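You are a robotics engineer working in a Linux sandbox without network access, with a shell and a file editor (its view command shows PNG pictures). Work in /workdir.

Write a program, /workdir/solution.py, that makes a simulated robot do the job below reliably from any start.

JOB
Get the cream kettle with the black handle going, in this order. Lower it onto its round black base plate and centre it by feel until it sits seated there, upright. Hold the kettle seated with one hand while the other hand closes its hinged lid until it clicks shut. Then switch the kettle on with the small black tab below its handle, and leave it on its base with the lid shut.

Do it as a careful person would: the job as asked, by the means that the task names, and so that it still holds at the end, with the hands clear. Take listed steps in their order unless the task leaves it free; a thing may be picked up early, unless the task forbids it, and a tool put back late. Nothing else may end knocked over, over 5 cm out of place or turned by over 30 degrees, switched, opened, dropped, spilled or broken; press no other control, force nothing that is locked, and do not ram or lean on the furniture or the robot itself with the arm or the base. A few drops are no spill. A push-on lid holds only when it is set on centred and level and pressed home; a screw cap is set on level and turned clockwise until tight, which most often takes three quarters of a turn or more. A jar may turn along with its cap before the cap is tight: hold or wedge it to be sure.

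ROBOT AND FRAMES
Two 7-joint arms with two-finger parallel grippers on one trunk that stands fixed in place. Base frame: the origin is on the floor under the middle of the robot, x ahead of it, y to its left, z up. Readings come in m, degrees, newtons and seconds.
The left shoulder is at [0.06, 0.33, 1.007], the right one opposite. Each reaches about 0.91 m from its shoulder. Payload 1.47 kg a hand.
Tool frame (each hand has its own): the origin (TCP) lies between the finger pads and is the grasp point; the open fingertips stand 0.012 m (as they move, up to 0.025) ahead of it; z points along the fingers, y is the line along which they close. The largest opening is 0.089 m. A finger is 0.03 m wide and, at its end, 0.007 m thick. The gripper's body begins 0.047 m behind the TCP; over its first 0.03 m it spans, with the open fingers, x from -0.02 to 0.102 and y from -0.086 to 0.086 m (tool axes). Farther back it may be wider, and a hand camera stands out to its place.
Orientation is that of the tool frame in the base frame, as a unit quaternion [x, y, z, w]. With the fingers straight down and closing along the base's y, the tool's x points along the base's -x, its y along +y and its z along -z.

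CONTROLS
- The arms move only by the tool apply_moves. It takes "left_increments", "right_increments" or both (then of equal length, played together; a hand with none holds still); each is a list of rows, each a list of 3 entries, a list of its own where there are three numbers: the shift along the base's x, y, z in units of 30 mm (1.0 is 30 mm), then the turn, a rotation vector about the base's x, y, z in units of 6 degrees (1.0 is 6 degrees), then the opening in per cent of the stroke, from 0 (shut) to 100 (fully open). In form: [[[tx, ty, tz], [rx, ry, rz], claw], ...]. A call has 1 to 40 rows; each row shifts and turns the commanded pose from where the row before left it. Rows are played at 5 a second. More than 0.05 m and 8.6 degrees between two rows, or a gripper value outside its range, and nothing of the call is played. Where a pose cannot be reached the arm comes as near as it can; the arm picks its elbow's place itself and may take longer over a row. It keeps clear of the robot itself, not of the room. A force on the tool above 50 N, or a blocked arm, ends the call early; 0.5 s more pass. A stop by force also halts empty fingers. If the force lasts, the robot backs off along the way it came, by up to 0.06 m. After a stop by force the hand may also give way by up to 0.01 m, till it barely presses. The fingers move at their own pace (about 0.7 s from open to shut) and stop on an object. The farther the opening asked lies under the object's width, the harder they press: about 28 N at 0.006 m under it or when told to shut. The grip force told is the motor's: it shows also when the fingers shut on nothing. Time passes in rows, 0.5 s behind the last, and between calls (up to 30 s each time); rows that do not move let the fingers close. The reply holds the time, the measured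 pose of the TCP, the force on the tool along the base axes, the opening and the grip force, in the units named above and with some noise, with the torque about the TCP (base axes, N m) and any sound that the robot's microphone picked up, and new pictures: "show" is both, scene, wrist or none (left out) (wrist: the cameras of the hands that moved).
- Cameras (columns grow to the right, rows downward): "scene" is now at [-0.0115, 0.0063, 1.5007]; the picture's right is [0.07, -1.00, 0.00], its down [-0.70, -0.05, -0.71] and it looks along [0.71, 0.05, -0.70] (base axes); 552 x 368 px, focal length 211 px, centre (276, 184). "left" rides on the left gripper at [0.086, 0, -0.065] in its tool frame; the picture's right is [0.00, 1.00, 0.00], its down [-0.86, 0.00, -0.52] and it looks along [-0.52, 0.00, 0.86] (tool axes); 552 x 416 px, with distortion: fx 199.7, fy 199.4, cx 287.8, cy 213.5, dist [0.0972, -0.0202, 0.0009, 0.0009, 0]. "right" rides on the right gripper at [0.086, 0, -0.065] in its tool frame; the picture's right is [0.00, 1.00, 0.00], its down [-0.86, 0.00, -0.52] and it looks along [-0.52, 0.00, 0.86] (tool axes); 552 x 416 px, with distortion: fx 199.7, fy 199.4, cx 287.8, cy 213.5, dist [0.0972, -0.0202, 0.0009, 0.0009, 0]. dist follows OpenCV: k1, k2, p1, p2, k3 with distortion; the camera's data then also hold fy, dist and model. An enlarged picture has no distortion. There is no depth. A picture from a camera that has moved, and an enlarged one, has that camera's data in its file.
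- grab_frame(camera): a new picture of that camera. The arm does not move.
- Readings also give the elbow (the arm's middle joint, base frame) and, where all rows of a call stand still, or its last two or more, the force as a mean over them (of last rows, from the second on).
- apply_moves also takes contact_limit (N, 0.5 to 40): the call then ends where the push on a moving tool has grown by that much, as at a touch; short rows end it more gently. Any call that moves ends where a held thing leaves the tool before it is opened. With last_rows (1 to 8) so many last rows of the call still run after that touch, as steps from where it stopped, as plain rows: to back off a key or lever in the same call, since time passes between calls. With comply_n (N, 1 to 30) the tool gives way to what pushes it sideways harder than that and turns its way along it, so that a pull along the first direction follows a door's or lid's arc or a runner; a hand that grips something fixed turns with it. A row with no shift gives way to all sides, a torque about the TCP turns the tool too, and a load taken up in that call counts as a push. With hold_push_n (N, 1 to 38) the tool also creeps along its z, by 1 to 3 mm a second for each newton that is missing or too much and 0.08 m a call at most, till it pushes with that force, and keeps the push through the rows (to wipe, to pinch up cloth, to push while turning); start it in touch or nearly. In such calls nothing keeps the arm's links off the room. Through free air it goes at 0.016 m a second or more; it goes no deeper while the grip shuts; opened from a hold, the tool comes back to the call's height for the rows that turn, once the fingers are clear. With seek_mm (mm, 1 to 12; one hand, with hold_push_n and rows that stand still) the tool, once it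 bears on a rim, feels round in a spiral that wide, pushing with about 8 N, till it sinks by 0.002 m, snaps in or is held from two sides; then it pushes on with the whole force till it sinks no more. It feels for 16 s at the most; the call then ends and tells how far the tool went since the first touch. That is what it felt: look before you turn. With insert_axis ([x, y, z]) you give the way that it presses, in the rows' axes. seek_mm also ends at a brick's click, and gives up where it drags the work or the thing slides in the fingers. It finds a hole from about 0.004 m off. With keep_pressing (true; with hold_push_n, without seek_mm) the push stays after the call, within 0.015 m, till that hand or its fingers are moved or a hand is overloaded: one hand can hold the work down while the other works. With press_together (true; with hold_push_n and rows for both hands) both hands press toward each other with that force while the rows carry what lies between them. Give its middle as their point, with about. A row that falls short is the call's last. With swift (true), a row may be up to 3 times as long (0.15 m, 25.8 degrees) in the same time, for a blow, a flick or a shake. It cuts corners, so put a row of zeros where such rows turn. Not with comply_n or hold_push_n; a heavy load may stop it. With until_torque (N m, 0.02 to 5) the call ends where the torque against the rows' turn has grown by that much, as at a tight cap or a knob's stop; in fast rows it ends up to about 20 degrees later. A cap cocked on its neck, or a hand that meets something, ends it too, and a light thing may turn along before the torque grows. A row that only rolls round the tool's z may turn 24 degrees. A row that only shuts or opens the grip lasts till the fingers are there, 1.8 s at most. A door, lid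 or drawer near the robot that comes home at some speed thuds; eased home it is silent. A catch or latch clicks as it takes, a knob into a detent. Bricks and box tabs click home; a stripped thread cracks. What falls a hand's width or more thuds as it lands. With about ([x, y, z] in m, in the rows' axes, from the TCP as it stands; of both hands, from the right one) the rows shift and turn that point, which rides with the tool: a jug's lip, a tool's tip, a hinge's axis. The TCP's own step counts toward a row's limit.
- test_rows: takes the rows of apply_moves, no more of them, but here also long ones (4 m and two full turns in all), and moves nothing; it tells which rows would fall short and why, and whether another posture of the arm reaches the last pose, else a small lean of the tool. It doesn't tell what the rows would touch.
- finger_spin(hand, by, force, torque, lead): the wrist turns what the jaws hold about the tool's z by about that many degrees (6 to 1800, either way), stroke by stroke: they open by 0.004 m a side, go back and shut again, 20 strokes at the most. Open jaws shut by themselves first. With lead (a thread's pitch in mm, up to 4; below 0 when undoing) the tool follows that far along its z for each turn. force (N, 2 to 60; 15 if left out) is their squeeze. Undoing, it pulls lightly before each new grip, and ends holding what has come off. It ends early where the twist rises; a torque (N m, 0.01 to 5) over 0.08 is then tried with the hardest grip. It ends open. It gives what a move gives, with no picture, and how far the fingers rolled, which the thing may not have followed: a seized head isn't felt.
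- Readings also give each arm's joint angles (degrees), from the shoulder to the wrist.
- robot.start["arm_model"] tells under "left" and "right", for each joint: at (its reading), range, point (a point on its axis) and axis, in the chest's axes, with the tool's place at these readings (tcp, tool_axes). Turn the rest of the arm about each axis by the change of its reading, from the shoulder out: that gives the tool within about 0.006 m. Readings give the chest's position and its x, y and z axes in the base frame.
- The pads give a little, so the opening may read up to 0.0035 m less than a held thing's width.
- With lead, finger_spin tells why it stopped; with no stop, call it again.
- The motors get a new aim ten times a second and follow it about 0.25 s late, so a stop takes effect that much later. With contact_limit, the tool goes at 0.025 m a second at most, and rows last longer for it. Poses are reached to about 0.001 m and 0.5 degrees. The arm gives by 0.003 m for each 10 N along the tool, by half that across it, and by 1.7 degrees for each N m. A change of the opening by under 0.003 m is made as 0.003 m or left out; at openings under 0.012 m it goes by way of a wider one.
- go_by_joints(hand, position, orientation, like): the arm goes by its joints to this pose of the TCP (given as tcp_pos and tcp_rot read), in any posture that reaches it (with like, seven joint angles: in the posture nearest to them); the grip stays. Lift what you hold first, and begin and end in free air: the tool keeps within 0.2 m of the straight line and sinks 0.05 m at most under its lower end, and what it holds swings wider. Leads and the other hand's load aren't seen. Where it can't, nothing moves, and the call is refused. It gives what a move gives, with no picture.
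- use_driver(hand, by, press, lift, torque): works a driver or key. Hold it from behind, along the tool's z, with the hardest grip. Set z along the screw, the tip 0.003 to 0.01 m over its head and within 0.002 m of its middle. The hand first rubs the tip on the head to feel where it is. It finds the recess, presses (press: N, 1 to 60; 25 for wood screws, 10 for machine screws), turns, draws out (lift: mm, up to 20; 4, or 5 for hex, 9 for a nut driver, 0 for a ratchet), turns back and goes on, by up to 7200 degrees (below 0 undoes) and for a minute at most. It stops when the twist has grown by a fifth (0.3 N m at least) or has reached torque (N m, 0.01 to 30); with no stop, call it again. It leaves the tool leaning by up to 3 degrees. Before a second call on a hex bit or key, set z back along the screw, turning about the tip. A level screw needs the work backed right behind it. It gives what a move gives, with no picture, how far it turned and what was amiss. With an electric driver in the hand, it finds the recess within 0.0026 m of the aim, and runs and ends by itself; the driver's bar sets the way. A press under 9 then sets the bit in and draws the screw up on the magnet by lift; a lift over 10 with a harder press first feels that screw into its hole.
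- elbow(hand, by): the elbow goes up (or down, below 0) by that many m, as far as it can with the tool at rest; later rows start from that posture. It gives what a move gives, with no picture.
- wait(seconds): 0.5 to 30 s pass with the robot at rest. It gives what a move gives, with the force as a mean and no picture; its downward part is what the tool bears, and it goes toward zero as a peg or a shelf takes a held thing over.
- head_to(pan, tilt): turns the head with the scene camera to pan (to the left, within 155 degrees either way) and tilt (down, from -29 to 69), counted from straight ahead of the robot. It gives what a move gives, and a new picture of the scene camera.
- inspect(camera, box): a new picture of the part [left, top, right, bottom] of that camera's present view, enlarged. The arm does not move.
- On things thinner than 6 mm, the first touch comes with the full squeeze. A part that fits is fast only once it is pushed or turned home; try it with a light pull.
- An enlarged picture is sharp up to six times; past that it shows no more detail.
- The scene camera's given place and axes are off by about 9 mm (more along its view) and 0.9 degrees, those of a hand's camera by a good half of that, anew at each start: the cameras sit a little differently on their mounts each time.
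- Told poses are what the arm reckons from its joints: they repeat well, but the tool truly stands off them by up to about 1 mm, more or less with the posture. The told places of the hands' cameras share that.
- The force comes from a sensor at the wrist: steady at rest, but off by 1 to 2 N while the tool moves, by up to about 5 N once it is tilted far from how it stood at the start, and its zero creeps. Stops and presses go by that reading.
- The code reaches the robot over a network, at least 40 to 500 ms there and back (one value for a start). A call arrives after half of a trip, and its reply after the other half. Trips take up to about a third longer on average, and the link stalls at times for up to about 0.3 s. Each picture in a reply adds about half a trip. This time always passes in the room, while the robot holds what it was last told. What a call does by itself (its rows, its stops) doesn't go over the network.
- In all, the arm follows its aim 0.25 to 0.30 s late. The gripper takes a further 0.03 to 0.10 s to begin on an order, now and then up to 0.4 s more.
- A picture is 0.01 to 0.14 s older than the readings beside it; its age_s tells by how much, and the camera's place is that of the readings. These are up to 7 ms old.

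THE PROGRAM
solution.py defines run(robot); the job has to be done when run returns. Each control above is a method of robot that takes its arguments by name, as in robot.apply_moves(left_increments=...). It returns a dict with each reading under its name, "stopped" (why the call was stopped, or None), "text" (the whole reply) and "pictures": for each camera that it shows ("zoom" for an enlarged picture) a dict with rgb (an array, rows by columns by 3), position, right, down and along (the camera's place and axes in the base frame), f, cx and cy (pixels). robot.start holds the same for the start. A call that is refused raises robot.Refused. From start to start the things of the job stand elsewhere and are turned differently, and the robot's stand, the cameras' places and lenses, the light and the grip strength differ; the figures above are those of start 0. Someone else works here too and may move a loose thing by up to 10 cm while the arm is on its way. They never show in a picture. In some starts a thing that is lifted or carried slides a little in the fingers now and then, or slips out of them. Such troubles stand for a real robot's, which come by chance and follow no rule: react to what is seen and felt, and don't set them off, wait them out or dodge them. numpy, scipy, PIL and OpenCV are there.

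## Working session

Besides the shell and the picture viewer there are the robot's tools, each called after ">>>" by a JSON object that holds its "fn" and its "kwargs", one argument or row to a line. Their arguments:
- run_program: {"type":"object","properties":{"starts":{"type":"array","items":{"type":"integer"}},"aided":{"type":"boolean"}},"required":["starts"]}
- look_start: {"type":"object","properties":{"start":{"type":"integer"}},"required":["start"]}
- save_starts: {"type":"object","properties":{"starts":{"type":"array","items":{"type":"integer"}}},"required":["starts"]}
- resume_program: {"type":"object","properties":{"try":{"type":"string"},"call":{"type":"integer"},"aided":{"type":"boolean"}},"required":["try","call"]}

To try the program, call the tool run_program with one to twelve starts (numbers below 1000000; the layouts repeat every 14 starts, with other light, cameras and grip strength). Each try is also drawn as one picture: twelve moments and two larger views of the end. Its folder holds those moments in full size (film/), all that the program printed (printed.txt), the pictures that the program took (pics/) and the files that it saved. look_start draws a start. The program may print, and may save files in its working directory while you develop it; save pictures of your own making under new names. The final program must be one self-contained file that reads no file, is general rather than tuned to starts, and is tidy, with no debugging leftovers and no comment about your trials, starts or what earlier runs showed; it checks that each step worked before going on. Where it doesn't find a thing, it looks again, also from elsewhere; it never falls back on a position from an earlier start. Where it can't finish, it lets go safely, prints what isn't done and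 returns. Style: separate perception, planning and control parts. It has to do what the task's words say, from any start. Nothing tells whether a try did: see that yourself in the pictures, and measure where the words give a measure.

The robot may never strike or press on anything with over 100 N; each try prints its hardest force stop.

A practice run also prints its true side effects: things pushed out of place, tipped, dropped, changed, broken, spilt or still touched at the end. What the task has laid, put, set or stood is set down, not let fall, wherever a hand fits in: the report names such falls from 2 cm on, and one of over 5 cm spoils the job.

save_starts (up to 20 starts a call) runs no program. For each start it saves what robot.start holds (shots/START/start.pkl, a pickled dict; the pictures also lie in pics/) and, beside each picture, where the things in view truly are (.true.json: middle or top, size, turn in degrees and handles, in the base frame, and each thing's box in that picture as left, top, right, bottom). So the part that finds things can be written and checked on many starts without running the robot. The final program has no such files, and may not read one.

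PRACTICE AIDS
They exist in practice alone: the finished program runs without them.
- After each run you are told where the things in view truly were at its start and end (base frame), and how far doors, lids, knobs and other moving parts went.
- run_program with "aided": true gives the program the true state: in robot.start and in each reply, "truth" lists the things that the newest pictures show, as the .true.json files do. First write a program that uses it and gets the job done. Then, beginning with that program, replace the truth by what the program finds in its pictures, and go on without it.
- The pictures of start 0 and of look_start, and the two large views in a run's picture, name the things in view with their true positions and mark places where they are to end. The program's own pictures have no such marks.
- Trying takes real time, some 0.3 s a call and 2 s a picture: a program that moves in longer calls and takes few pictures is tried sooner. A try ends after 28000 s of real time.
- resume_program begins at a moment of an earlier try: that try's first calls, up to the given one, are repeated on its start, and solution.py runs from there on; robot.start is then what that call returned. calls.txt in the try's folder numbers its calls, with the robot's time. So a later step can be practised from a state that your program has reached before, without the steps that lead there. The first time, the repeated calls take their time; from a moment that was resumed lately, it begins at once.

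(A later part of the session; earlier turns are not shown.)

```bash
cd /workdir/dev; wc -l p*.py; cat p6_job.py
```

```text
    77 p0_head.py
   152 p1_view.py
   324 p2_things.py
   106 p2b_map.py
   147 p3_arm.py
   369 p4_old.py
   513 p4_plan.py
   131 p5_body.py
   522 p6_job.py
   104 p7_debug.py
     4 probe.py
  2449 total


# ======================================================================================
# Control: looking and going about
# ======================================================================================

# Places for a hand to look from: bearing off the counter's middle, reach, rise, pitch and wrist roll.
SURVEYS = (((-10.0, 0.33, 0.285, 75.0, -165.0), (0.0, 0.56, 0.295, 55.0, 0.0), (35.0, 0.37, 0.32, 80.0, 125.0)),
           ((-15.0, 0.45, 0.3, 65.0, -30.0), (15.0, 0.48, 0.3, 60.0, 160.0), (25.0, 0.42, 0.32, 70.0, 30.0)))
WHOLE_AREA = ((0.25, 1.0), (-0.8, 0.8))
# How far a thing may be from where it is expected: three shifts and three turns.
STANDING = (0.006, 0.006, 0.004, 0.3, 0.3, 4.0)
HANGING = (0.006, 0.006, 0.006, 3.0, 3.0, 5.0)
SEATED = (0.006, 0.006, 0.0004, 0.15, 0.15, 4.0)
LYING = (0.005, 0.005, 0.002, 0.1, 0.1, 0.0)
LOOK_AT_GAPS = (0.12, 0.06)


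def survey_postures(arm, middle, stations):
    facing = bearing(middle - arm.shoulder)
    for aside, reach, rise, pitch, roll in stations:
        yaw = facing + OUTWARD[arm.hand] * aside
        guess = [-OUTWARD[arm.hand] * yaw, -10.0, 0.0, 70.0, 0.0, 70.0, 0.0]
        place = arm.shoulder + reach * heading(yaw) + rise * UP
        yield np.r_[arm.solve(guess, place, tool_frame(yaw, pitch), 30)[0][0, :6], roll]


class Scout:
    """Keeps track of the room, the kettle and its base, and takes the arms about among them."""

    def __init__(self, body):
        self.body, self.stations = body, cycle(SURVEYS)
        self.kettle = self.base = self.planner = None
        self.outdated = True

    def survey(self):
        """Looks the counter over with all cameras, each time from other places than the last."""
        body, stations = self.body, next(self.stations)
        early = [View(camera, picture, body.mounts, body.first_balls)
                 for camera, picture in body.robot.start["pictures"].items()]
        views = [body.face(rough_counter(early))]
        middle = rough_counter(early + views)
        for hand in HANDS:
            for posture in survey_postures(body.arms[hand], middle, stations):
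                body.hop(hand, posture)
                body.rest()
                views.append(body.picture(hand))
            body.hop(hand, PARK)
        height = calibrate(early + views, body.mounts)
        kettle, base = self.find_both(views, height)
        room = Room(views if self.planner else early + views, height, [kettle, base])
        self.kettle, self.base = kettle, Base(base.place * LEVEL + height * UP)
        self.planner, self.outdated = Planner(body.arms, room), False

    def find_both(self, views, height):
        """The kettle and its base. A kettle that still stands where it was seated hides the base."""
        lid = self.kettle.lid if self.kettle else LID_OPEN
        if self.kettle and np.linalg.norm(self.off_seat()) < 0.02:
            kettle = find(Kettle(UP * (height + BASE_FLOOR), lid=lid), views, *WHOLE_AREA)
            if kettle and np.linalg.norm(kettle.place - self.kettle.place) < 0.02:
                return kettle, self.base
        kettle = find(Kettle(UP * height, lid=lid), views, *WHOLE_AREA)
        base = kettle and find(Base(UP * height), views, *WHOLE_AREA, [kettle])
        if base is None:
            raise Trouble("the kettle and its base were not both found")
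        return kettle, base

    def pictures(self, hands, point, radius):
        """Whole pictures and close-ups of a point's surroundings, from the head and these hands."""
        whole = [self.body.face(point)] + [self.body.picture(hand) for hand in hands]
        return whole, [self.body.close_up(view, point, radius) for view in whole]

    def sight(self, thing, spread, hands, other, reach):
        """A thing's pose in new pictures; where it is no longer seen, it is searched for within reach."""
        middle, radius = (0.12 * UP, 0.19) if isinstance(thing, Kettle) else (0.01 * UP, 0.13)
        name = type(thing).__name__.lower()
        for _ in range(2):
            whole, close = self.pictures(hands, thing.point(middle), radius)
            if fitted := recognise(thing, close, spread, [other]):
                return fitted
            x, y, _ = thing.place
            thing = reach and find(thing, whole, (x - reach, x + reach), (y - reach, y + reach), [other])
            if not thing:
                break
        raise Trouble(f"the {name} is not seen")

    def see_kettle(self, hands=(), spread=STANDING, reach=0.15):
        self.kettle = self.sight(self.kettle, spread, hands, self.base, reach)

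    def see_base(self):
        base = Base(self.base.place * LEVEL + self.planner.room.height * UP)
        self.base = self.sight(base, LYING, (), self.kettle, 0.15)

    def see_both(self, hands, resting=False):
        """Looks at the kettle's foot and the base together; returns whether both were seen."""
        close = self.pictures(hands, self.base.place + 0.06 * UP, 0.17)[1]
        (kettle, base), shifted = fit([self.kettle, self.base], close, [HANGING, LYING])
        if resting and kettle.tilt < 1.5:
            kettle = standing(kettle.place * LEVEL + (base.place[2] + BASE_FLOOR) * UP, kettle.yaw, kettle)
            (kettle, base), shifted = fit([kettle, base], close, [SEATED, SEATED[:5] + (0.0,)])
        found = [support(kettle, shifted, [base]), support(base, shifted, [kettle])]
        if any(count < 12 or share < 0.5 for count, share in found):
            return False
        self.kettle, self.base = kettle, base
        return True

    def watch(self, hand, resting=False):
        """Takes a free hand to a place from which it sees the kettle's foot and the base."""
        for posture in self.planner.lookouts(hand, self.kettle, self.base, [self.body.balls(OTHER[hand])]):
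            with suppress(Trouble):
                self.go(hand, posture)
            if self.see_both(HANDS, resting):
                return
        raise Trouble("the kettle and its base are not seen together")

    def floor(self):
        """The height at which the kettle's foot would stand, where it is now."""
        over_base = self.base.distance(self.kettle.place * LEVEL + self.base.place[2] * UP) < SKIRT_RADIUS
        return self.base.place[2] + BASE_FLOOR * over_base

    def ground_kettle(self):
        """Takes the kettle to stand upright on what is under it."""
        self.kettle = standing(self.kettle.place * LEVEL + self.floor() * UP, self.kettle.yaw, self.kettle)

    def correct_level(self):
        """Corrects the counter's height by the foot of a kettle that stands on it, seen from close by."""
        rise = self.kettle.place[2] - self.planner.room.height
        if abs(rise) < 0.01:
            self.planner.room.height += rise
            self.base = Base(self.base.place * LEVEL + self.planner.room.height * UP)

    def off_seat(self):
        """The shift that would bring the kettle onto the middle of its base."""
        return self.base.place + UP * BASE_FLOOR - self.kettle.place

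    def way(self, hand, posture):
        """Postures from an arm's present one to that one, clear of everything known."""
        body, start = self.body, self.body.posture(hand)
        if np.abs(start - posture).max() < 3.0:
            return [start]
        if not self.planner:
            return [start, posture]
        things = [self.kettle, self.base, body.balls(OTHER[hand])]
        return self.planner.route(hand, start, posture, body.opening(hand), things)

    def go(self, hand, posture):
        for step in self.way(hand, posture)[1:]:
            self.body.hop(hand, step)

    def draw_near(self, hand, posture):
        """Takes an arm to a posture at the kettle; on the way it stops to see that the kettle is still there."""
        way, looks = self.way(hand, posture), list(LOOK_AT_GAPS)
        for start, end in zip(way, way[1:]):
            line = np.linspace(start, end, 60)
            gaps = self.planner.clearances(hand, line, self.body.opening(hand), [self.kettle])[-1]
            while looks and gaps.min() < looks[0]:
                if stop := np.argmax(gaps < looks.pop(0)):
                    self.body.hop(hand, line[stop])
                    self.check_in_place(hand)
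            self.body.hop(hand, end)

    def check_in_place(self, hand):
        seen = self.kettle
        with suppress(Trouble):
            seen = self.sight(self.kettle, STANDING, [hand], self.base, 0.15)
        if pose_gap((seen.place, seen.frame), (self.kettle.place, self.kettle.frame)) > 0.025:
            self.kettle = seen
            raise Moved("the kettle has been moved")

    def park(self, *hands):
        """Parks the arms; where the first has no free way, the second goes first."""
        with suppress(Trouble):
            self.go(hands[0], PARK)
        for hand in hands[::-1]:
            self.go(hand, PARK)

    def approach(self, option, opening=None):
        """Brings a hand to the start of a stroke and lines it up with the kettle as seen from there."""
        body, hand = self.body, option.hand
        body.grip(hand, opening or option.stroke.opening)
        self.draw_near(hand, option.postures[0])
        planned = body.aim[hand]
        for _ in range(2):
            self.see_kettle([hand])
            poses = option.stroke.poses(self.kettle.upright())
            if pose_gap(poses[0], planned) > 0.025:
                raise Moved("the kettle has been moved")
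            gap = pose_gap(poses[0], body.aim[hand])
            body.glide(hand, poses[:1])
            if gap < 0.008:
                break
        self.correct_level()
        return poses

    def back_out(self, option, **how):
        """Draws a hand straight back till it is as far from the kettle as at the start of its stroke."""
        place, frame = self.body.aim[option.hand]
        depth = (place - option.stroke.poses(self.kettle.upright())[0][0]) @ frame[:, 2]
        self.body.shift(option.hand, -max(0.0, depth) * frame[:, 2], pace=0.01, **how)


# ======================================================================================
# Control: carrying the kettle
# ======================================================================================

LEAST_WEIGHT, RESTING_LOAD = 9.0, 3.0


class Hook:
    """A hand in the handle's loop. While the kettle hangs on it, its known pose follows the hand."""

    def __init__(self, scout, option):
        self.scout, self.body, self.hand, self.option = scout, scout.body, option.hand, option
        self.empty, self.grasp, self.trail = self.body.force(self.hand), None, []

    def stroke_poses(self):
        return self.option.stroke.poses(self.scout.kettle.upright())

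    def load(self):
        return (self.empty - self.body.force(self.hand))[2]

    def note_grasp(self):
        place, frame = self.body.pose(self.hand)
        self.grasp = (self.scout.kettle.place - place) @ frame, frame.T @ self.scout.kettle.frame

    def move(self, poses, **how):
        try:
            self.body.glide(self.hand, poses, **how)
        finally:
            if self.grasp is not None:
                place, frame = self.body.pose(self.hand)
                self.scout.kettle = replace(self.scout.kettle, place=place + frame @ self.grasp[0],
                                            frame=frame @ self.grasp[1])

    def shift(self, by, **how):
        place, frame = self.body.aim[self.hand]
        self.move([(place + by, frame)], **how)

    def enter(self):
        self.body.glide(self.hand, self.stroke_poses(), pace=0.01, limit=5.0, rest=2)
        self.empty = self.body.force(self.hand)
        if pose_gap(self.body.pose(self.hand), self.body.aim[self.hand]) > 0.005:
            raise Trouble("the fingers did not get into the handle")

    def lift(self, height):
        """Spreads the fingers and lifts; the wrist rolls to make up for the kettle's sag."""
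        body, hand, kettle = self.body, self.hand, self.scout.kettle
        place, frame = self.stroke_poses()[-1]
        body.glide(hand, [(place, frame)])
        self.note_grasp()
        body.grip(hand, FULL_OPENING)
        rolled = turn(HOOK_ROLL * heading(kettle.yaw + 90.0)) @ frame
        self.move([(place + 0.008 * UP, rolled), (place + (height + 0.003) * UP, rolled)], pace=0.005, rest=3)
        self.scout.kettle = replace(kettle, place=kettle.place + height * UP)
        self.note_grasp()
        if self.load() < LEAST_WEIGHT:
            raise Trouble("the kettle did not come up")
        with suppress(Trouble):
            self.scout.see_kettle([hand], HANGING, reach=0.0)
        self.note_grasp()

    def carry(self, poses):
        """Takes the kettle through poses, at the height and with the wrist's roll that it has."""
        place, frame = self.body.aim[self.hand]
        kettle, way = self.scout.kettle, []
        for pose in poses:
            turned = turn(UP * wrap(pose.yaw - kettle.yaw))
            way.append((pose.place * LEVEL + turned @ (place - kettle.place * LEVEL), turned @ frame))
        for first in range(0, len(way), 2):
            self.trail.append(self.body.aim[self.hand])
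            self.move(way[first:first + 2], pace=0.006, limit=6.0, rest=2)
            if pose_gap(self.body.pose(self.hand), self.body.aim[self.hand]) > 0.014:
                raise Trouble("the arm fell short with the kettle")
            if self.load() < LEAST_WEIGHT:
                raise Trouble("the kettle no longer hangs freely")

    def unload(self):
        """Sinks in small steps till the hand bears no weight, giving way to whatever pushes it aside."""
        before = self.body.force(self.hand)
        for _ in range(40):
            if self.load() < RESTING_LOAD:
                return
            push = self.body.force(self.hand) - before
            give = 0.001 * unit(push * LEVEL) if np.linalg.norm(push[:2]) > 2.0 else 0.0
            self.shift(give - (0.0015 if push[2] > 1.5 else 0.0025) * UP, rest=2)
        raise Trouble("the kettle did not come to rest")

    def set_down(self):
        """Lowers the kettle by feel till it stands, and lets it go."""
        scout = self.scout
        self.body.rest()
        if self.load() > LEAST_WEIGHT:
            with suppress(Trouble):
                self.shift(min(0.0, scout.floor() + 0.01 - scout.kettle.place[2]) * UP, pace=0.004, limit=4.0, rest=2)
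        self.unload()
        self.body.grip(self.hand, HOOK_OPENING)
        self.grasp, self.trail = None, []
        self.unload()
        self.body.settle(self.hand)
        scout.ground_kettle()

    def withdraw(self):
        """Takes the hand out; a kettle that still hangs on it first goes back to where it stood."""
        self.body.rest()
        if self.grasp is not None and self.load() > LEAST_WEIGHT:
            with suppress(Trouble):
                self.scout.park(OTHER[self.hand])
                while self.trail:
                    self.move([self.trail.pop()], pace=0.006, limit=6.0)
        if self.grasp is not None or self.load() > RESTING_LOAD:
            self.set_down()
        self.scout.back_out(self.option, limit=6.0, rest=2)
        if self.load() > RESTING_LOAD:
            raise Trouble("the kettle is caught on the fingers")


# ======================================================================================
# Control: the job
# ======================================================================================

WELL_CENTRED, WITHIN_RIM = 0.003, 0.0065
ATTEMPTS = 15


class Job:
    """The three steps, each of which checks its own result and leaves the hands in free air."""

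    def __init__(self, robot):
        self.body = Body(robot)
        self.scout = Scout(self.body)
        self.seated = self.lid_shut = self.switched_on = False
        self.hook = None

    def left_to_do(self):
        steps = {"seat the kettle on its base": self.seated, "shut the lid": self.lid_shut,
                 "switch the kettle on": self.switched_on}
        return [step for step, done in steps.items() if not done]

    def unhook(self):
        if self.hook:
            self.hook.withdraw()
            self.hook = None

    def clear_hands(self):
        self.unhook()
        self.scout.park(*HANDS)

    def take_stock(self):
        """Parks the hands and sees where the kettle and its base are now."""
        scout = self.scout
        self.clear_hands()
        try:
            if not scout.outdated:
                scout.ground_kettle()
                scout.see_kettle(spread=STANDING if self.seated else HANGING)
                if np.linalg.norm(scout.off_seat()) > 0.05:
                    scout.see_base()
        except Trouble:
            scout.outdated = True
        if scout.outdated:
            scout.survey()
        if np.linalg.norm(scout.off_seat()[:2]) > 2 * WITHIN_RIM:
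            self.seated = self.switched_on = False

    @contextmanager
    def holding(self, option):
        """A hand holds the handle's bar; afterwards it lets go and draws back."""
        body, hand = self.body, option.hand
        poses = self.scout.approach(option)
        try:
            body.glide(hand, poses, pace=0.01, limit=5.0)
            body.grip(hand, 0.0)
            self.check_hold(hand)
            yield
            self.check_hold(hand)
        finally:
            body.grip(hand, BAR_OPENING)
            self.scout.back_out(option)

    def check_hold(self, hand):
        if not 1.2 * HANDLE_RADIUS < self.body.opening(hand) < 3.0 * HANDLE_RADIUS:
            raise Trouble("the hand does not hold the handle")

    def seat(self):
        """Brings the kettle to its base, by way of other poses where it needs a new grip."""
        scout = self.scout
        for _ in range(7):
            carry = scout.planner.next_carry(scout.kettle.upright(), scout.base)
            scout.park(OTHER[carry.grip.hand])
            try:
                if carry.grip.stroke.lifts:
                    self.carry(carry)
                else:
                    self.slide(carry)
            except Trouble as trouble:
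                if not isinstance(trouble, Moved):
                    scout.planner.note_failure(carry.grip)
                raise
            if self.seated:
                return
            scout.see_kettle([carry.grip.hand])
        raise Trouble("the kettle did not get to its base")

    def slide(self, carry):
        """Pushes the kettle with the fingertips, to where a hand has room to get into its handle."""
        hand, poses = carry.grip.hand, self.scout.approach(carry.grip)
        try:
            for pose, kettle in zip(poses[1:-1], carry.poses[1:]):
                self.body.glide(hand, [pose], pace=0.005, limit=14.0)
                self.scout.kettle = kettle
        finally:
            self.body.shift(hand, poses[-1][0] - poses[-2][0], pace=0.01)

    def carry(self, carry):
        scout = self.scout
        scout.approach(carry.grip, HOOK_OPENING)
        hook = self.hook = Hook(scout, carry.grip)
        hook.enter()
        hook.lift(scout.base.place[2] + CARRY_HEIGHT - scout.floor())
        hook.carry(carry.poses)
        if scout.base.distance(carry.goal.place) < 0:
            self.centre(hook, carry.goal.yaw)
        else:
            hook.set_down()
        self.unhook()

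    def centre(self, hook, yaw):
        """Lowers the kettle onto its base; where it sits off the middle, it is lifted and set anew."""
        scout, watcher, allowance = self.scout, OTHER[hook.hand], np.zeros(3)
        for tolerance in (WELL_CENTRED, WELL_CENTRED, 0.0045, WITHIN_RIM):
            if hook.grasp is None:
                hook.lift(0.016)
            if not (allowance.any() and scout.see_both(HANDS)):
                scout.watch(watcher)
            hook.note_grasp()
            hook.carry([standing(scout.base.place + allowance, yaw, scout.kettle)])
            hook.set_down()
            if not scout.see_both(HANDS, resting=True):
                scout.watch(watcher, resting=True)
            miss = scout.off_seat() * LEVEL
            if np.linalg.norm(miss) < tolerance and scout.kettle.tilt < 1.5:
                self.seated = True
                return
            allowance = np.clip(allowance + 0.6 * miss, -0.004, 0.004)
        raise Trouble("the kettle does not sit in the middle of its base")

    def shut_lid(self):
        """Holds the kettle by its handle while the other hand tips the lid and presses it home."""
        scout = self.scout
        _, hold, lid = scout.planner.hold_and_shut(scout.kettle.upright(), scout.base, 24)
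        if hold is None:
            self.seated = False
            raise NoRoom("the arms have no room to shut the lid")
        scout.park(lid.hand)
        with self.holding(hold):
            self.push_lid(lid)
        scout.park(lid.hand, hold.hand)

    def push_lid(self, option):
        scout, body, hand = self.scout, self.body, option.hand
        body.grip(hand, 0.0)
        scout.go(hand, option.postures[0])
        poses, since = option.stroke.poses(scout.kettle.upright()), len(body.sounds)
        try:
            body.glide(hand, poses, pace=0.006, limit=8.0)
            scout.kettle = replace(scout.kettle, lid=0.0)
            self.lid_shut = all(body.press(hand, poses[-1][0][2] - 0.045, 43.0, since))
        finally:
            rise = poses[3][0][2] - body.aim[hand][0][2]
            if rise > 0:
                body.shift(hand, rise * UP, pace=0.01)
        if not self.lid_shut:
            raise Trouble("the lid did not click")

    def switch_on(self):
        """Presses the tab down, then feels for it once more to be sure that it has stayed down."""
        scout, body = self.scout, self.body
        option = scout.planner.switching(scout.kettle.upright(), scout.base)
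        if option is None:
            self.seated = False
            raise NoRoom("the arms have no room to press the switch")
        hand, poses = option.hand, scout.approach(option)
        try:
            body.glide(hand, poses[:2], pace=0.01, limit=5.0)
            if not body.press(hand, poses[2][0][2] - 0.008, 25.0, len(body.sounds))[1]:
                raise Trouble("the switch did not click")
            level = body.pose(hand)[0][2]
            body.glide(hand, poses[1:2], pace=0.005, rest=5)
            if any(body.press(hand, level + 0.003, 3.0, len(body.sounds))):
                self.seated = False
                raise Trouble("the switch did not stay down")
            self.switched_on = True
        finally:
            body.glide(hand, poses[1::-1], pace=0.01)

    def work(self):
        self.take_stock()
        if not self.seated:
            self.seat()
        if not self.lid_shut:
            self.shut_lid()
        if not self.switched_on:
            self.switch_on()
        self.take_stock()


def run(robot):
    job, failures = Job(robot), (Trouble, robot.Refused, ValueError)
    for _ in range(ATTEMPTS):
        try:
            job.work()
        except failures as trouble:
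            print(f"Setback: {trouble}.")
            job.scout.outdated |= isinstance(trouble, NoRoom)
        else:
            if not job.left_to_do():
                break
    for _ in range(3):
        with suppress(*failures):
            job.clear_hands()
    left = job.left_to_do()
    print(f"Not done: {', '.join(left)}." if left else "The kettle is on its base, shut and switched on.")
```

```bash
cd /workdir/dev; cat p4_plan.py
```

```text
# ======================================================================================
# Planning: what a hand can do at the kettle
# ======================================================================================

HOOK_POINT, HOOK_DEPTH, HOOK_OPENING, HOOK_ROLL = np.array([0.092, 0.0, 0.111]), 0.016, 0.036, 5.0
BAR_POINT, BAR_OPENING = np.array([0.1243, 0.0, 0.11]), 0.05
TAB_POINT = 0.113 * heading(TAB_BEARING) + 0.026 * UP
# A kettle that is pushed sideways at its handle turns about a point beyond its middle.
PIVOT = np.array([-0.03, 0.0, 0.0])
SLIDE_SHARES, SHOVE_LENGTH = (0.0, 0.0, 0.2, 0.4, 0.6, 0.8, 1.0, 1.0), 0.075
CARRY_HEIGHT, LEAST_FOOTING = 0.039, 0.06
KETTLE_SPHERES = np.array([(0.0, 0.0, 0.04, 0.08), (0.0, 0.0, 0.11, 0.074), (-0.012, 0.0, 0.18, 0.07),
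                           (0.05, 0.0, 0.26, 0.06), (*TAB_POINT, 0.018)])


@dataclass(frozen=True, eq=False)
class Stroke:
    """Places, in a thing's frame, that the tool passes at one orientation; the first is in free air."""
    places: np.ndarray
    frame: np.ndarray
    opening: float
    lifts: bool = False

    def on(self, thing):
        return thing.point(self.places), thing.frame @ self.frame

    def poses(self, thing):
        places, frame = self.on(thing)
        return [(place, frame) for place in places]

    def room(self, kettle, steps=slice(None), touched=()):
        """The hand's least distance from a kettle at the origin; the fingers may meet touched parts."""
        hand = hand_spheres(self.opening)
        centres = self.places[steps, None] + hand[:, :3] @ self.frame.T
        gaps = kettle.distance(centres)
        gaps[:, -FINGER_SPHERES:] = kettle.distance(centres[:, -FINGER_SPHERES:], touched)
        return (gaps - hand[:, 3]).min()


def pressing_corner(frame):
    """From the TCP to the lowest edge of the shut fingertips."""
    return frame @ [-0.014 * np.clip(3.0 * frame[2, 0], -1.0, 1.0), 0.0, 0.024]


def hook_strokes():
    """Level fingers, one above the other, go sideways into the handle's loop."""
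    for side in (1.0, -1.0):
        frame = np.column_stack([heading(0.0), np.cross(side * SIDEWAYS, heading(0.0)), side * SIDEWAYS])
        places = HOOK_POINT + np.outer([-0.05, -0.025, HOOK_DEPTH], side * SIDEWAYS)
        yield Stroke(places, frame, FULL_OPENING, lifts=True)


def pushing(kettles, contact, frame, opening, part):
    """The stroke that pushes a kettle through these poses at a point of that part, and draws back."""
    depths = np.r_[0.064, np.full(len(kettles) - 2, 0.014), 0.064]
    places = np.array([kettle.point(contact) for kettle in kettles]) - np.outer(depths, frame[:, 2])
    stroke = Stroke(places, frame, opening)
    if all(stroke.room(kettle, [i], (part,)) > 0.006 and stroke.room(kettle, [i]) > -0.012
           for i, kettle in enumerate(kettles)):
        yield stroke


@cache
def nudge(angle):
    """Shut fingers beside the handle's upright bar push the kettle round: its poses and the strokes."""
    side, strokes = np.sign(angle), []
    kettles = [Kettle(PIVOT - frame @ PIVOT, frame) for frame in turn(np.outer(SLIDE_SHARES, angle * UP))]
    for aside, pitch, roll in product(range(-80, 81, 20), (20.0, 40.0, 60.0, 75.0), range(0, 360, 90)):
        frame = tool_frame(90.0 * side + angle / 2 + aside, pitch, roll)
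        strokes += pushing(kettles, BAR_POINT + 0.01 * UP - 0.021 * side * SIDEWAYS, frame, 0.0, "handle")
    return kettles, strokes


@cache
def shove(way):
    """Two fingertips, low on its body, push the kettle that way: its poses and the strokes."""
    kettles, strokes = [Kettle(share * SHOVE_LENGTH * heading(way)) for share in SLIDE_SHARES], []
    for aside, pitch, roll in product((-25.0, 0.0, 25.0), (15.0, 35.0, 55.0), (0.0, 180.0)):
        frame = tool_frame(way + aside, pitch, roll)
        strokes += pushing(kettles, 0.08 * UP - 0.089 * heading(way + aside), frame, 0.04, "body")
    return kettles, strokes


def hold_strokes():
    """The fingers take the handle's upright bar between them."""
    for yaw in range(105, 256, 15):
        for pitch in (0.0, 12.0, 28.0, 45.0):
            frame = tool_frame(yaw, pitch)
            stroke = Stroke(BAR_POINT - np.outer([0.07, 0.04, 0.005], frame[:, 2]), frame, BAR_OPENING)
            if stroke.room(Kettle(np.zeros(3)), touched=("handle", "body")) > 0.006:
                yield stroke


def lid_strokes():
    """Shut fingers come behind the open lid's knob and follow it down."""
    angles = (LID_OPEN, 70.0, 55.0, 40.0, 25.0, 12.0)
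    knob = [lid_point(angle, KNOB_ALONG, KNOB_ABOVE + 0.003) for angle in angles]
    behind = lid_point(LID_OPEN, KNOB_ALONG, KNOB_ABOVE + 0.025)
    for yaw in range(60, 301, 20):
        for pitch, roll in ((20.0, 0.0), (40.0, 0.0), (60.0, 0.0), (85.0, 0.0), (60.0, 180.0), (85.0, 180.0)):
            frame = tool_frame(yaw, pitch, roll)
            tips = np.array([behind + 0.04 * UP - 0.04 * frame[:, 2], behind, *knob])
            stroke = Stroke(tips - pressing_corner(frame), frame, 0.0)
            lids = [Kettle(np.zeros(3), lid=angle) for angle in angles]
            if (stroke.room(lids[0], slice(0, 2)) > 0.003
                    and all(stroke.room(lid, slice(i + 2, i + 3), ("lid",)) > 0.008 for i, lid in enumerate(lids))):
                yield stroke


def switch_strokes(step):
    """Shut fingers come down on the tab, in directions that lie so many degrees apart."""
    for aside, pitch, roll in product(range(-100, 101, step), range(30, 91, step), (0.0, 180.0)):
        frame = tool_frame(TAB_BEARING + 180.0 + aside, min(pitch, 88.0), roll)
        start = 0.04 * UP - 0.04 * frame[:, 2] + 0.02 * heading(TAB_BEARING)
        tips = TAB_POINT + np.array([start, 0.014 * UP, -0.008 * UP])
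        stroke = Stroke(tips - pressing_corner(frame), frame, 0.0)
        if (pitch >= 70 or not roll) and stroke.room(Kettle(np.zeros(3), lid=0.0), touched=("tab",)) > 0.007:
            yield stroke


def watch_strokes():
    """Poses from which a hand's camera looks at what stands at the origin."""
    for yaw, roll in product(range(0, 360, 20), (0.0, 180.0)):
        for pitch, distance in ((15.0, 0.24), (30.0, 0.25), (45.0, 0.29), (30.0, 0.35), (45.0, 0.4), (62.0, 0.42)):
            frame = tool_frame(yaw, pitch, roll)
            yield Stroke((0.06 * UP - distance * frame[:, 2])[None], frame, FULL_OPENING)


# ======================================================================================
# Planning: postures, routes and the order of the job
# ======================================================================================

PARK = np.array([0.0, -35.0, 0.0, 75.0, 0.0, 110.0, -135.0])
MAST = Balls(np.array([(-0.07, 0.0, z) for z in np.arange(0.9, 1.6, 0.08)]), np.full(9, 0.1))
AMPLE = 0.025


@dataclass(frozen=True)
class Option:
    """One arm's way to make a stroke, and the room that it leaves to spare."""
    hand: str
    stroke: Stroke
    postures: np.ndarray
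    margin: float


@dataclass(frozen=True)
class Carry:
    """A way for a hand to bring the kettle through these poses and to leave it at the goal."""
    grip: Option
    poses: list
    goal: Kettle
    margin: float


@dataclass(frozen=True, eq=False)
class Stand:
    """A way for the kettle to stand, the grips that reach it there and the room to work on it."""
    kettle: Kettle
    grips: dict
    margin: float = AMPLE


def toll(margin):
    """What little room costs a plan, counted in carries."""
    return 4.0 * (1.0 - min(margin, AMPLE) / AMPLE) ** 3 if margin > 0 else np.inf


@dataclass
class Leg:
    """A carry from one stand to another. It is taken to have room until it has been worked out."""
    grips: list
    turning: float
    effort: float
    margin: float
    carry: Carry = None


@cache
def likely_legs(start, goal):
    """The carries that the grips common to both stands may allow, either way round."""
    short, legs = wrap(goal.kettle.yaw - start.kettle.yaw), []
    for key in (key for key in start.grips if key in goal.grips):
        taking, leaving = start.grips[key], goal.grips[key]
        change = cdist([o.postures[-1] for o in taking], [o.postures[-1] for o in leaving], "chebyshev").min()
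        for turning in (short, short - math.copysign(360.0, short)):
            if abs(turning) < 240.0:
                effort = 1.0 + 0.002 * abs(turning) + (change / 200.0) ** 2
                legs.append(Leg(taking, turning, effort, min(taking[0].margin, leaving[0].margin)))
    return legs


def cheapest_chain(costs, ending_costs):
    """The nodes of the cheapest way from node 0 to any ending; empty where there is none."""
    totals, before = dijkstra(np.where(np.isfinite(costs), costs, 0.0), indices=0, return_predecessors=True)
    chain = [np.argmin(totals + ending_costs)]
    if not np.isfinite((totals + ending_costs)[chain[0]]):
        return []
    while chain[0] != 0:
        chain.insert(0, before[chain[0]])
    return chain


def varied(options, count):
    """The first so many options whose postures differ clearly."""
    kept = []
    for option in options:
        if len(kept) < count and all(np.abs(option.postures[0] - k.postures[0]).max() > 18.0 for k in kept):
            kept.append(option)
    return kept


def standing(place, yaw, like):
    return replace(like, place=np.array(place), frame=turn(UP * yaw))


class Planner:

    def __init__(self, arms, room):
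        self.arms, self.room = arms, room
        self.random = np.random.default_rng(0)
        self.hooks, self.holds, self.lids = list(hook_strokes()), list(hold_strokes()), list(lid_strokes())
        self.switches, self.watches = list(switch_strokes(20)), list(watch_strokes())
        self.known_base, self.known_seats, self.known_stages = None, [], []
        self.failures = Counter()

    def parked(self, hand):
        return self.arms[hand].balls(PARK, FULL_OPENING)

    def free_space(self, centres, radii):
        """The least room to spare between spheres (..., sphere, 3) and the counter or what is on it."""
        return np.minimum((self.room.distance(centres) - radii).min(-1) - 0.004,
                          2.0 * ((centres[..., 2] - radii).min(-1) - self.room.height - 0.009))

    def clearances(self, hand, postures, opening, things=(), touched=None):
        """The room to spare (obstacle, posture); the hand itself may be close to the touched thing."""
        arm, links, count = self.arms[hand], ARM_SPHERES[:, 0], len(ARM_SPHERES)
        shape, postures = postures.shape[:-1], postures.reshape(-1, 7)
        centres, radii = arm.spheres(postures, opening)
        near, far = np.flatnonzero(links <= 2), np.r_[np.flatnonzero(links >= 6), count:len(radii)]
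        own = np.linalg.norm(centres[:, near, None] - centres[:, None, far], axis=3)
        spare = [(own - radii[near, None] - radii[far]).min((1, 2)), 0.002 * (arm.leeway(postures) - 3.0),
                 self.free_space(centres[:, 2:], radii[2:])]
        for thing in (MAST, *things):
            gap = 0.015 if isinstance(thing, Balls) else 0.0
            spare.append((thing.distance(centres[:, 2:]) - radii[2:]).min(1) - gap)
        if touched is not None:
            spare.append((touched.distance(centres[:, 2:count]) - radii[2:count]).min(1) - 0.005)
        return np.reshape(spare, (-1, *shape))

    def margins(self, *arguments):
        return self.clearances(*arguments).min(0)

    def options(self, hand, strokes, thing, things=(), seeds=14, touching=True):
        """The ways in which an arm can make any of the strokes at a thing, the best first."""
        arm, opening, usable = self.arms[hand], strokes[0].opening, []
        spheres = hand_spheres(opening)
        for stroke in strokes:
            places, frame = stroke.on(thing)
            if (np.linalg.norm(places - 0.247 * frame[:, 2] - arm.shoulder, axis=1).max() < 0.71
                    and self.free_space(places[:, None] + spheres[:, :3] @ frame.T, spheres[:, 3]).min() > 0):
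                usable += [stroke] * seeds
        if not usable:
            return []
        places, frames = map(np.array, zip(*(stroke.on(thing) for stroke in usable)))
        postures = arm.guesses(places[:, 0] - 0.247 * frames[:, :, 2], self.random)
        postures, miss = arm.solve(postures, places[:, 0], frames, 22)
        solved = np.flatnonzero((miss < 1e-3) & (arm.leeway(postures) > 3.0))
        if not len(solved):
            return []
        frames = np.repeat(frames[solved, None], places.shape[1], 1)
        tracks, miss = arm.follow(postures[solved], places[solved], frames)
        things = [*things, self.parked(OTHER[hand])]
        margins = self.margins(hand, tracks, opening, things, thing if touching else None).min(1)
        order = np.argsort(2e-5 * np.abs(tracks[:, 0] - PARK).sum(1) - np.minimum(margins, AMPLE))
        return [Option(hand, usable[solved[i]], tracks[i], min(margins[i], AMPLE))
                for i in order if miss[i] < 1e-3 and margins[i] > 0]

    def best_option(self, strokes, thing, things, **how):
        found = [option for hand in HANDS for option in self.options(hand, strokes, thing, things, **how)[:1]]
        return max(found, key=lambda option: option.margin, default=None)

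    def hold_and_shut(self, kettle, base, seeds=10):
        """The best pair of a hold on the handle and a stroke on the lid: margin, hold, lid."""
        best = (0.0, None, None)
        for holder in HANDS:
            holds = self.options(holder, self.holds, kettle, [base], seeds)
            lids = self.options(OTHER[holder], self.lids, kettle, [], seeds)[:120] if holds else []
            if not lids:
                continue
            centres, radii = self.arms[OTHER[holder]].spheres(np.vstack([o.postures[::2] for o in lids]), 0.0)
            for hold in varied(holds, 30):
                gaps = self.arms[holder].balls(hold.postures[-1], BAR_OPENING).distance(centres) - radii
                margins = np.minimum(gaps.reshape(len(lids), -1).min(1) - 0.015, [o.margin for o in lids])
                margin = min(hold.margin, margins.max())
                if margin > best[0] + 0.001:
                    best = (margin, hold, lids[margins.argmax()])
        return best

    def switching(self, kettle, base):
        """The best way to press the switch; finer directions are tried where the usual ones are tight."""
        option = self.best_option(self.switches, kettle, [base], seeds=30)
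        if option and option.margin > 0.012:
            return option
        return self.best_option(list(switch_strokes(5)), kettle, [base], seeds=12) or option

    def ending(self, kettle, base):
        """The room to spare for shutting the lid and switching on, with the kettle standing so."""
        switch = self.best_option(self.switches, replace(kettle, lid=0.0), [base], seeds=10)
        return min(switch.margin, self.hold_and_shut(kettle, base)[0]) if switch else 0.0

    def grips(self, kettle, base):
        """For each hand and way to hook the handle, some of the postures in which it can."""
        found = {}
        for hand in HANDS:
            for option in self.options(hand, self.hooks, kettle, [base], 60):
                found.setdefault((hand, option.stroke), []).append(option)
        return {key: varied(options, 10) for key, options in found.items()}

    def seats(self, kettle, base):
        """The ways in which the kettle may stand on its base so that the job can be finished."""
        for yaw in range(0, 360, 8):
            seated = standing(base.place + UP * BASE_FLOOR, yaw, kettle)
            grips = self.grips(seated, base)
            margin = self.ending(seated, base) if grips else 0.0
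            if margin > 0:
                yield Stand(seated, grips, margin)

    def stages(self, kettle, base):
        """Ways for the kettle to stand on free parts of the counter, to be taken anew."""
        places = level_grid((0.3, 0.8), (-0.6, 0.6), 0.03, self.room.height).reshape(-1, 3)
        places = places[(self.room.bare_around(places) > 0.09) & (base.distance(places) > 0.1)]
        rating = np.minimum(self.room.distance(places + 0.1 * UP), 0.3) - 0.3 * cdist(places, [kettle.place])[:, 0]
        chosen = []
        for place in places[np.argsort(-rating)]:
            if len(chosen) < 6 and all(np.linalg.norm(place - other) > 0.08 for other in chosen):
                chosen.append(place)
        for place in chosen:
            for yaw in range(0, 360, 20):
                stage = standing(place, yaw, kettle)
                if grips := self.grips(stage, base):
                    yield Stand(stage, grips)

    def slides(self, kettle, base):
        """The ways to push the kettle about on the bare counter, clear of its edge and of the base."""
        rim = base.point(BASE_RADIUS * ring(np.arange(0.0, 360.0, 5.0)) + BASE_HEIGHT * UP)
        for steps, strokes in (*map(nudge, (-80, -55, -30, 30, 55, 80)), *map(shove, range(0, 360, 20))):
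            places, frames = kettle.point([s.place for s in steps]), kettle.frame @ [s.frame for s in steps]
            poses = [replace(kettle, place=place, frame=frame) for place, frame in zip(places, frames)]
            room = self.load_room(places[None], frames[None])[0]
            footing = self.room.bare_around(places)
            if (strokes and room > 0 and footing.min() > min(LEAST_FOOTING, footing[0] - 0.005)
                    and min(pose.distance(rim).min() for pose in poses[2:]) > 0.005):
                if option := self.best_option(strokes, kettle, [base], seeds=30):
                    yield Carry(option, poses, poses[-1], min(option.margin, room))

    def load_room(self, paths, frames):
        """The kettle's room to spare on each path; the tightness of its two ends is not counted."""
        centres = paths[:, :, None] + KETTLE_SPHERES[:, :3] @ frames.swapaxes(2, 3)
        spare = (self.room.distance(centres) - KETTLE_SPHERES[:, 3]).min(2)
        spare = np.minimum(spare, 0.4 * (self.room.from_edge(paths) - 0.02))
        relief = [AMPLE - spare[:, [end]] - 0.25 * np.linalg.norm(paths - paths[:, [end]], axis=2) for end in (0, -1)]
        return (spare + np.maximum(0.0, np.maximum(*relief))).min(1)

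    def carry(self, grips, start, goal, base, turning):
        """The best way to bring the kettle to the goal with one of these grips, turning it so far."""
        hand, stroke = grips[0].hand, grips[0].stroke
        share = np.r_[0.5, self.random.uniform(0.0, 1.0, 24)][:, None]
        ends = np.array([[*start.place[:2], 0.0], [*goal.place[:2], 1.0]])
        vias = ends[0] + share * (ends[1] - ends[0])
        vias[1:] += self.random.normal(0.0, 1.0, vias[1:].shape) * [0.06, 0.06, 0.3]
        paths = np.concatenate([np.linspace(ends[0], vias, 9), np.linspace(vias, ends[1], 9)[1:]]).swapaxes(0, 1)
        yaws = start.yaw + turning * np.clip(paths[..., 2], 0.0, 1.0)
        frames = turn(yaws.reshape(-1, 1) * UP).reshape(*yaws.shape, 3, 3)
        paths[..., 2] = self.room.height + CARRY_HEIGHT
        # The kettle's pose and the tool's place in its frame, on the way and as the hand leaves it.
        leaving = len(stroke.places)
        origins = np.concatenate([paths, np.tile(goal.place, (len(paths), leaving, 1))], 1)
        axes = np.concatenate([frames, np.tile(goal.frame, (len(paths), leaving, 1, 1))], 1)
        held = np.vstack([np.tile(stroke.places[-1], (paths.shape[1], 1)), stroke.places[::-1]])
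        places = origins + np.einsum("psij,sj->psi", axes, held)
        which, path = np.divmod(np.arange(len(grips) * len(paths)), len(paths))
        tracks, miss = self.arms[hand].follow(np.array([o.postures[-1] for o in grips])[which],
                                              places[path], axes[path] @ stroke.frame)
        load = replace(start, place=origins[path].reshape(-1, 1, 3), frame=axes[path].reshape(-1, 3, 3))
        things = [base, self.parked(OTHER[hand])]
        margins = np.min([self.margins(hand, tracks, stroke.opening, things, load).min(1),
                          self.load_room(paths, frames)[path], np.array([o.margin for o in grips])[which],
                          0.001 * (55.0 - np.abs(np.diff(tracks, axis=1)).max((1, 2))),
                          0.006 * self.arms[hand].spare_moment(tracks[:, :-leaving]).min(1),
                          np.where(miss < 1e-3, AMPLE, -1.0)], axis=0)
        lengths = np.linalg.norm(np.diff(paths, axis=1), axis=2).sum(1)
        best = np.argmax(margins - 0.01 * lengths[path])
        poses = [standing(place, yaw, start) for place, yaw in zip(paths[path[best]], yaws[path[best]])]
        return Carry(grips[which[best]], poses, goal, margins[best])

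    def note_failure(self, grip):
        """Makes a grip that has not worked dearer in later plans."""
        self.failures[grip.hand, grip.stroke] += 1

    def cost(self, leg):
        """What a leg costs, counted in carries."""
        return leg.effort + toll(leg.margin) + self.failures[leg.grips[0].hand, leg.grips[0].stroke]

    def carries(self, stands, seats, base, rounds):
        """The best series of carries from the first stand to one of the seats: its first, and its cost."""
        if not stands[0].grips:
            return None, np.inf
        endings = np.r_[np.full(len(stands), np.inf), [toll(seat.margin) for seat in seats]]
        starts, stands = len(stands), [*stands, *seats]
        legs = {(a, b): likely_legs(stands[a], stands[b])
                for a in range(starts) for b in range(1, len(stands)) if a != b}
        costs = np.full((len(stands), len(stands)), np.inf)
        for pair, choices in legs.items():
            costs[pair] = min(map(self.cost, choices), default=np.inf)
        for _ in range(rounds):
            chain = cheapest_chain(costs, endings)
            if not chain:
                break
            series = {pair: min(legs[pair], key=self.cost) for pair in zip(chain, chain[1:])}
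            if all(leg.carry for leg in series.values()):
                return series[0, chain[1]].carry, sum(map(self.cost, series.values())) + endings[chain[-1]]
            (a, b), leg = next(item for item in series.items() if not item[1].carry)
            leg.carry = self.carry(leg.grips, stands[a].kettle, stands[b].kettle, base, leg.turning)
            leg.margin = leg.carry.margin
            costs[a, b] = min(map(self.cost, legs[a, b]))
        return None, np.inf

    def after_slides(self, kettle, base, count):
        """Plans that begin with so many slides of the kettle: the first slide, and the whole cost."""
        for slide in self.slides(kettle, base):
            if count > 1:
                rest = min((cost for _, cost in self.after_slides(slide.goal, base, count - 1)), default=np.inf)
            else:
                stand = Stand(slide.goal, self.grips(slide.goal, base))
                rest = self.carries([stand, *self.known_stages], self.known_seats, base, 80)[1]
            yield slide, 1.0 + toll(slide.margin) + self.failures[slide.grip.hand, slide.grip.stroke] + rest

    def next_carry(self, kettle, base):
        """Straight onto the base where there is room for that; else to a pose for a new grip."""
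        if self.known_base is None or np.linalg.norm(self.known_base.place - base.place) > 0.01:
            self.known_base, self.known_seats, self.known_stages = base, list(self.seats(kettle, base)), []
        start, seats = Stand(kettle, self.grips(kettle, base)), self.known_seats
        if not seats:
            raise NoRoom("the arms have no room to work at the base")
        plans = [self.carries([start], seats, base, 60)]
        if plans[0][1] > 2.8:
            self.known_stages = self.known_stages or list(self.stages(kettle, base))
            plans.append(self.carries([start, *self.known_stages], seats, base, 400))
        for count, dear in ((1, 4.0), (2, 8.0)):
            if min(cost for _, cost in plans) > dear:
                plans += self.after_slides(kettle, base, count)
        carry, cost = min(plans, key=lambda plan: plan[1])
        if not np.isfinite(cost):
            raise NoRoom("the arms have no room to bring the kettle to its base")
        return carry

    def lookouts(self, hand, kettle, base, things):
        """Postures in which a hand's camera sees much of the base's edge and the kettle's foot."""
        def sight(option):
            places, frame = option.stroke.on(Thing(base.place))
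            eye, rating = places[0] + frame @ HAND_CAMERA, option.margin
            for thing, other in ((base, kettle), (kettle, base)):
                points = thing.edges(eye)[0]
                points = points[points[:, 2] < thing.place[2] + 0.03]
                hidden = [blocker.hides(points, eye) for blocker in (other, self.room, *things)]
                rating *= np.sum(~np.any(hidden, axis=0))
            return rating / np.linalg.norm(eye - base.place)

        firsts = {}
        for option in self.options(hand, self.watches, Thing(base.place), [kettle, base, *things], 6, False):
            firsts.setdefault(id(option.stroke), option)
        return [option.postures[0] for option in varied(sorted(firsts.values(), key=sight, reverse=True), 3)]

    def route(self, hand, start, goal, opening, things):
        """Postures from start to goal, between which the arm can go straight by its joints."""
        arm, ends = self.arms[hand], np.array([start, goal], float)
        at_ends = self.clearances(hand, ends, opening, things)
        if at_ends[:, 1].min() < -0.008:
            raise Trouble(f"the {hand} arm has no room where it is to go")
        places, frames = arm.forward(ends)[:2]
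        weights = np.array([1.0, 1.0, 0.7, 0.7, 0.4, 0.4, 0.25])

        def passable(a, b, demand):
            """Near an end of the route, an obstacle may be as close as it is at that end."""
            way = np.linspace(a, b, 3 + int(np.linalg.norm((b - a) * weights) / 1.5))
            from_ends = cdist(way * weights, ends * weights)
            needed = np.minimum(demand, (at_ends[:, None] - 0.003 + 0.03 * demand * from_ends).min(2))
            return np.all(self.clearances(hand, way, opening, things) > needed)

        for demand in (0.02, 0.02, 0.012, 0.012, 0.005, 0.005, 0.005, 0.005):
            shifts = self.random.normal(0.0, 0.05, (60, 2, 3)) + 0.15 * UP - 0.05 * frames[:, :, 2]
            above = places + shifts * self.random.uniform(0.2, 1.5, (60, 2, 1))
            raised = arm.solve(np.tile(ends, (60, 1)), above.reshape(-1, 3), np.tile(frames, (60, 1, 1)), 6)[0]
            mixed = self.random.dirichlet([0.7] * 3, 200) @ np.vstack([ends, PARK])
            nodes = np.vstack([PARK, raised, mixed + self.random.normal(0.0, 22.0, mixed.shape)])
            nodes = np.vstack([ends, nodes[self.margins(hand, nodes, opening, things) > demand + 0.004]])
            lengths, passed = cdist(nodes * weights, nodes * weights), set()
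            lengths = lengths + lengths ** 2 / 500.0 + 5.0
            for _ in range(500):
                chain = cheapest_chain(lengths, np.where(np.arange(len(nodes)) == 1, 0.0, np.inf))
                if not chain:
                    break
                for a, b in zip(chain, chain[1:]):
                    if (a, b) not in passed and not passable(nodes[a], nodes[b], demand):
                        lengths[a, b] = lengths[b, a] = np.inf
                        break
                    passed.add((a, b))
                else:
                    return nodes[chain]
        raise Trouble(f"the {hand} arm has no free way")
```

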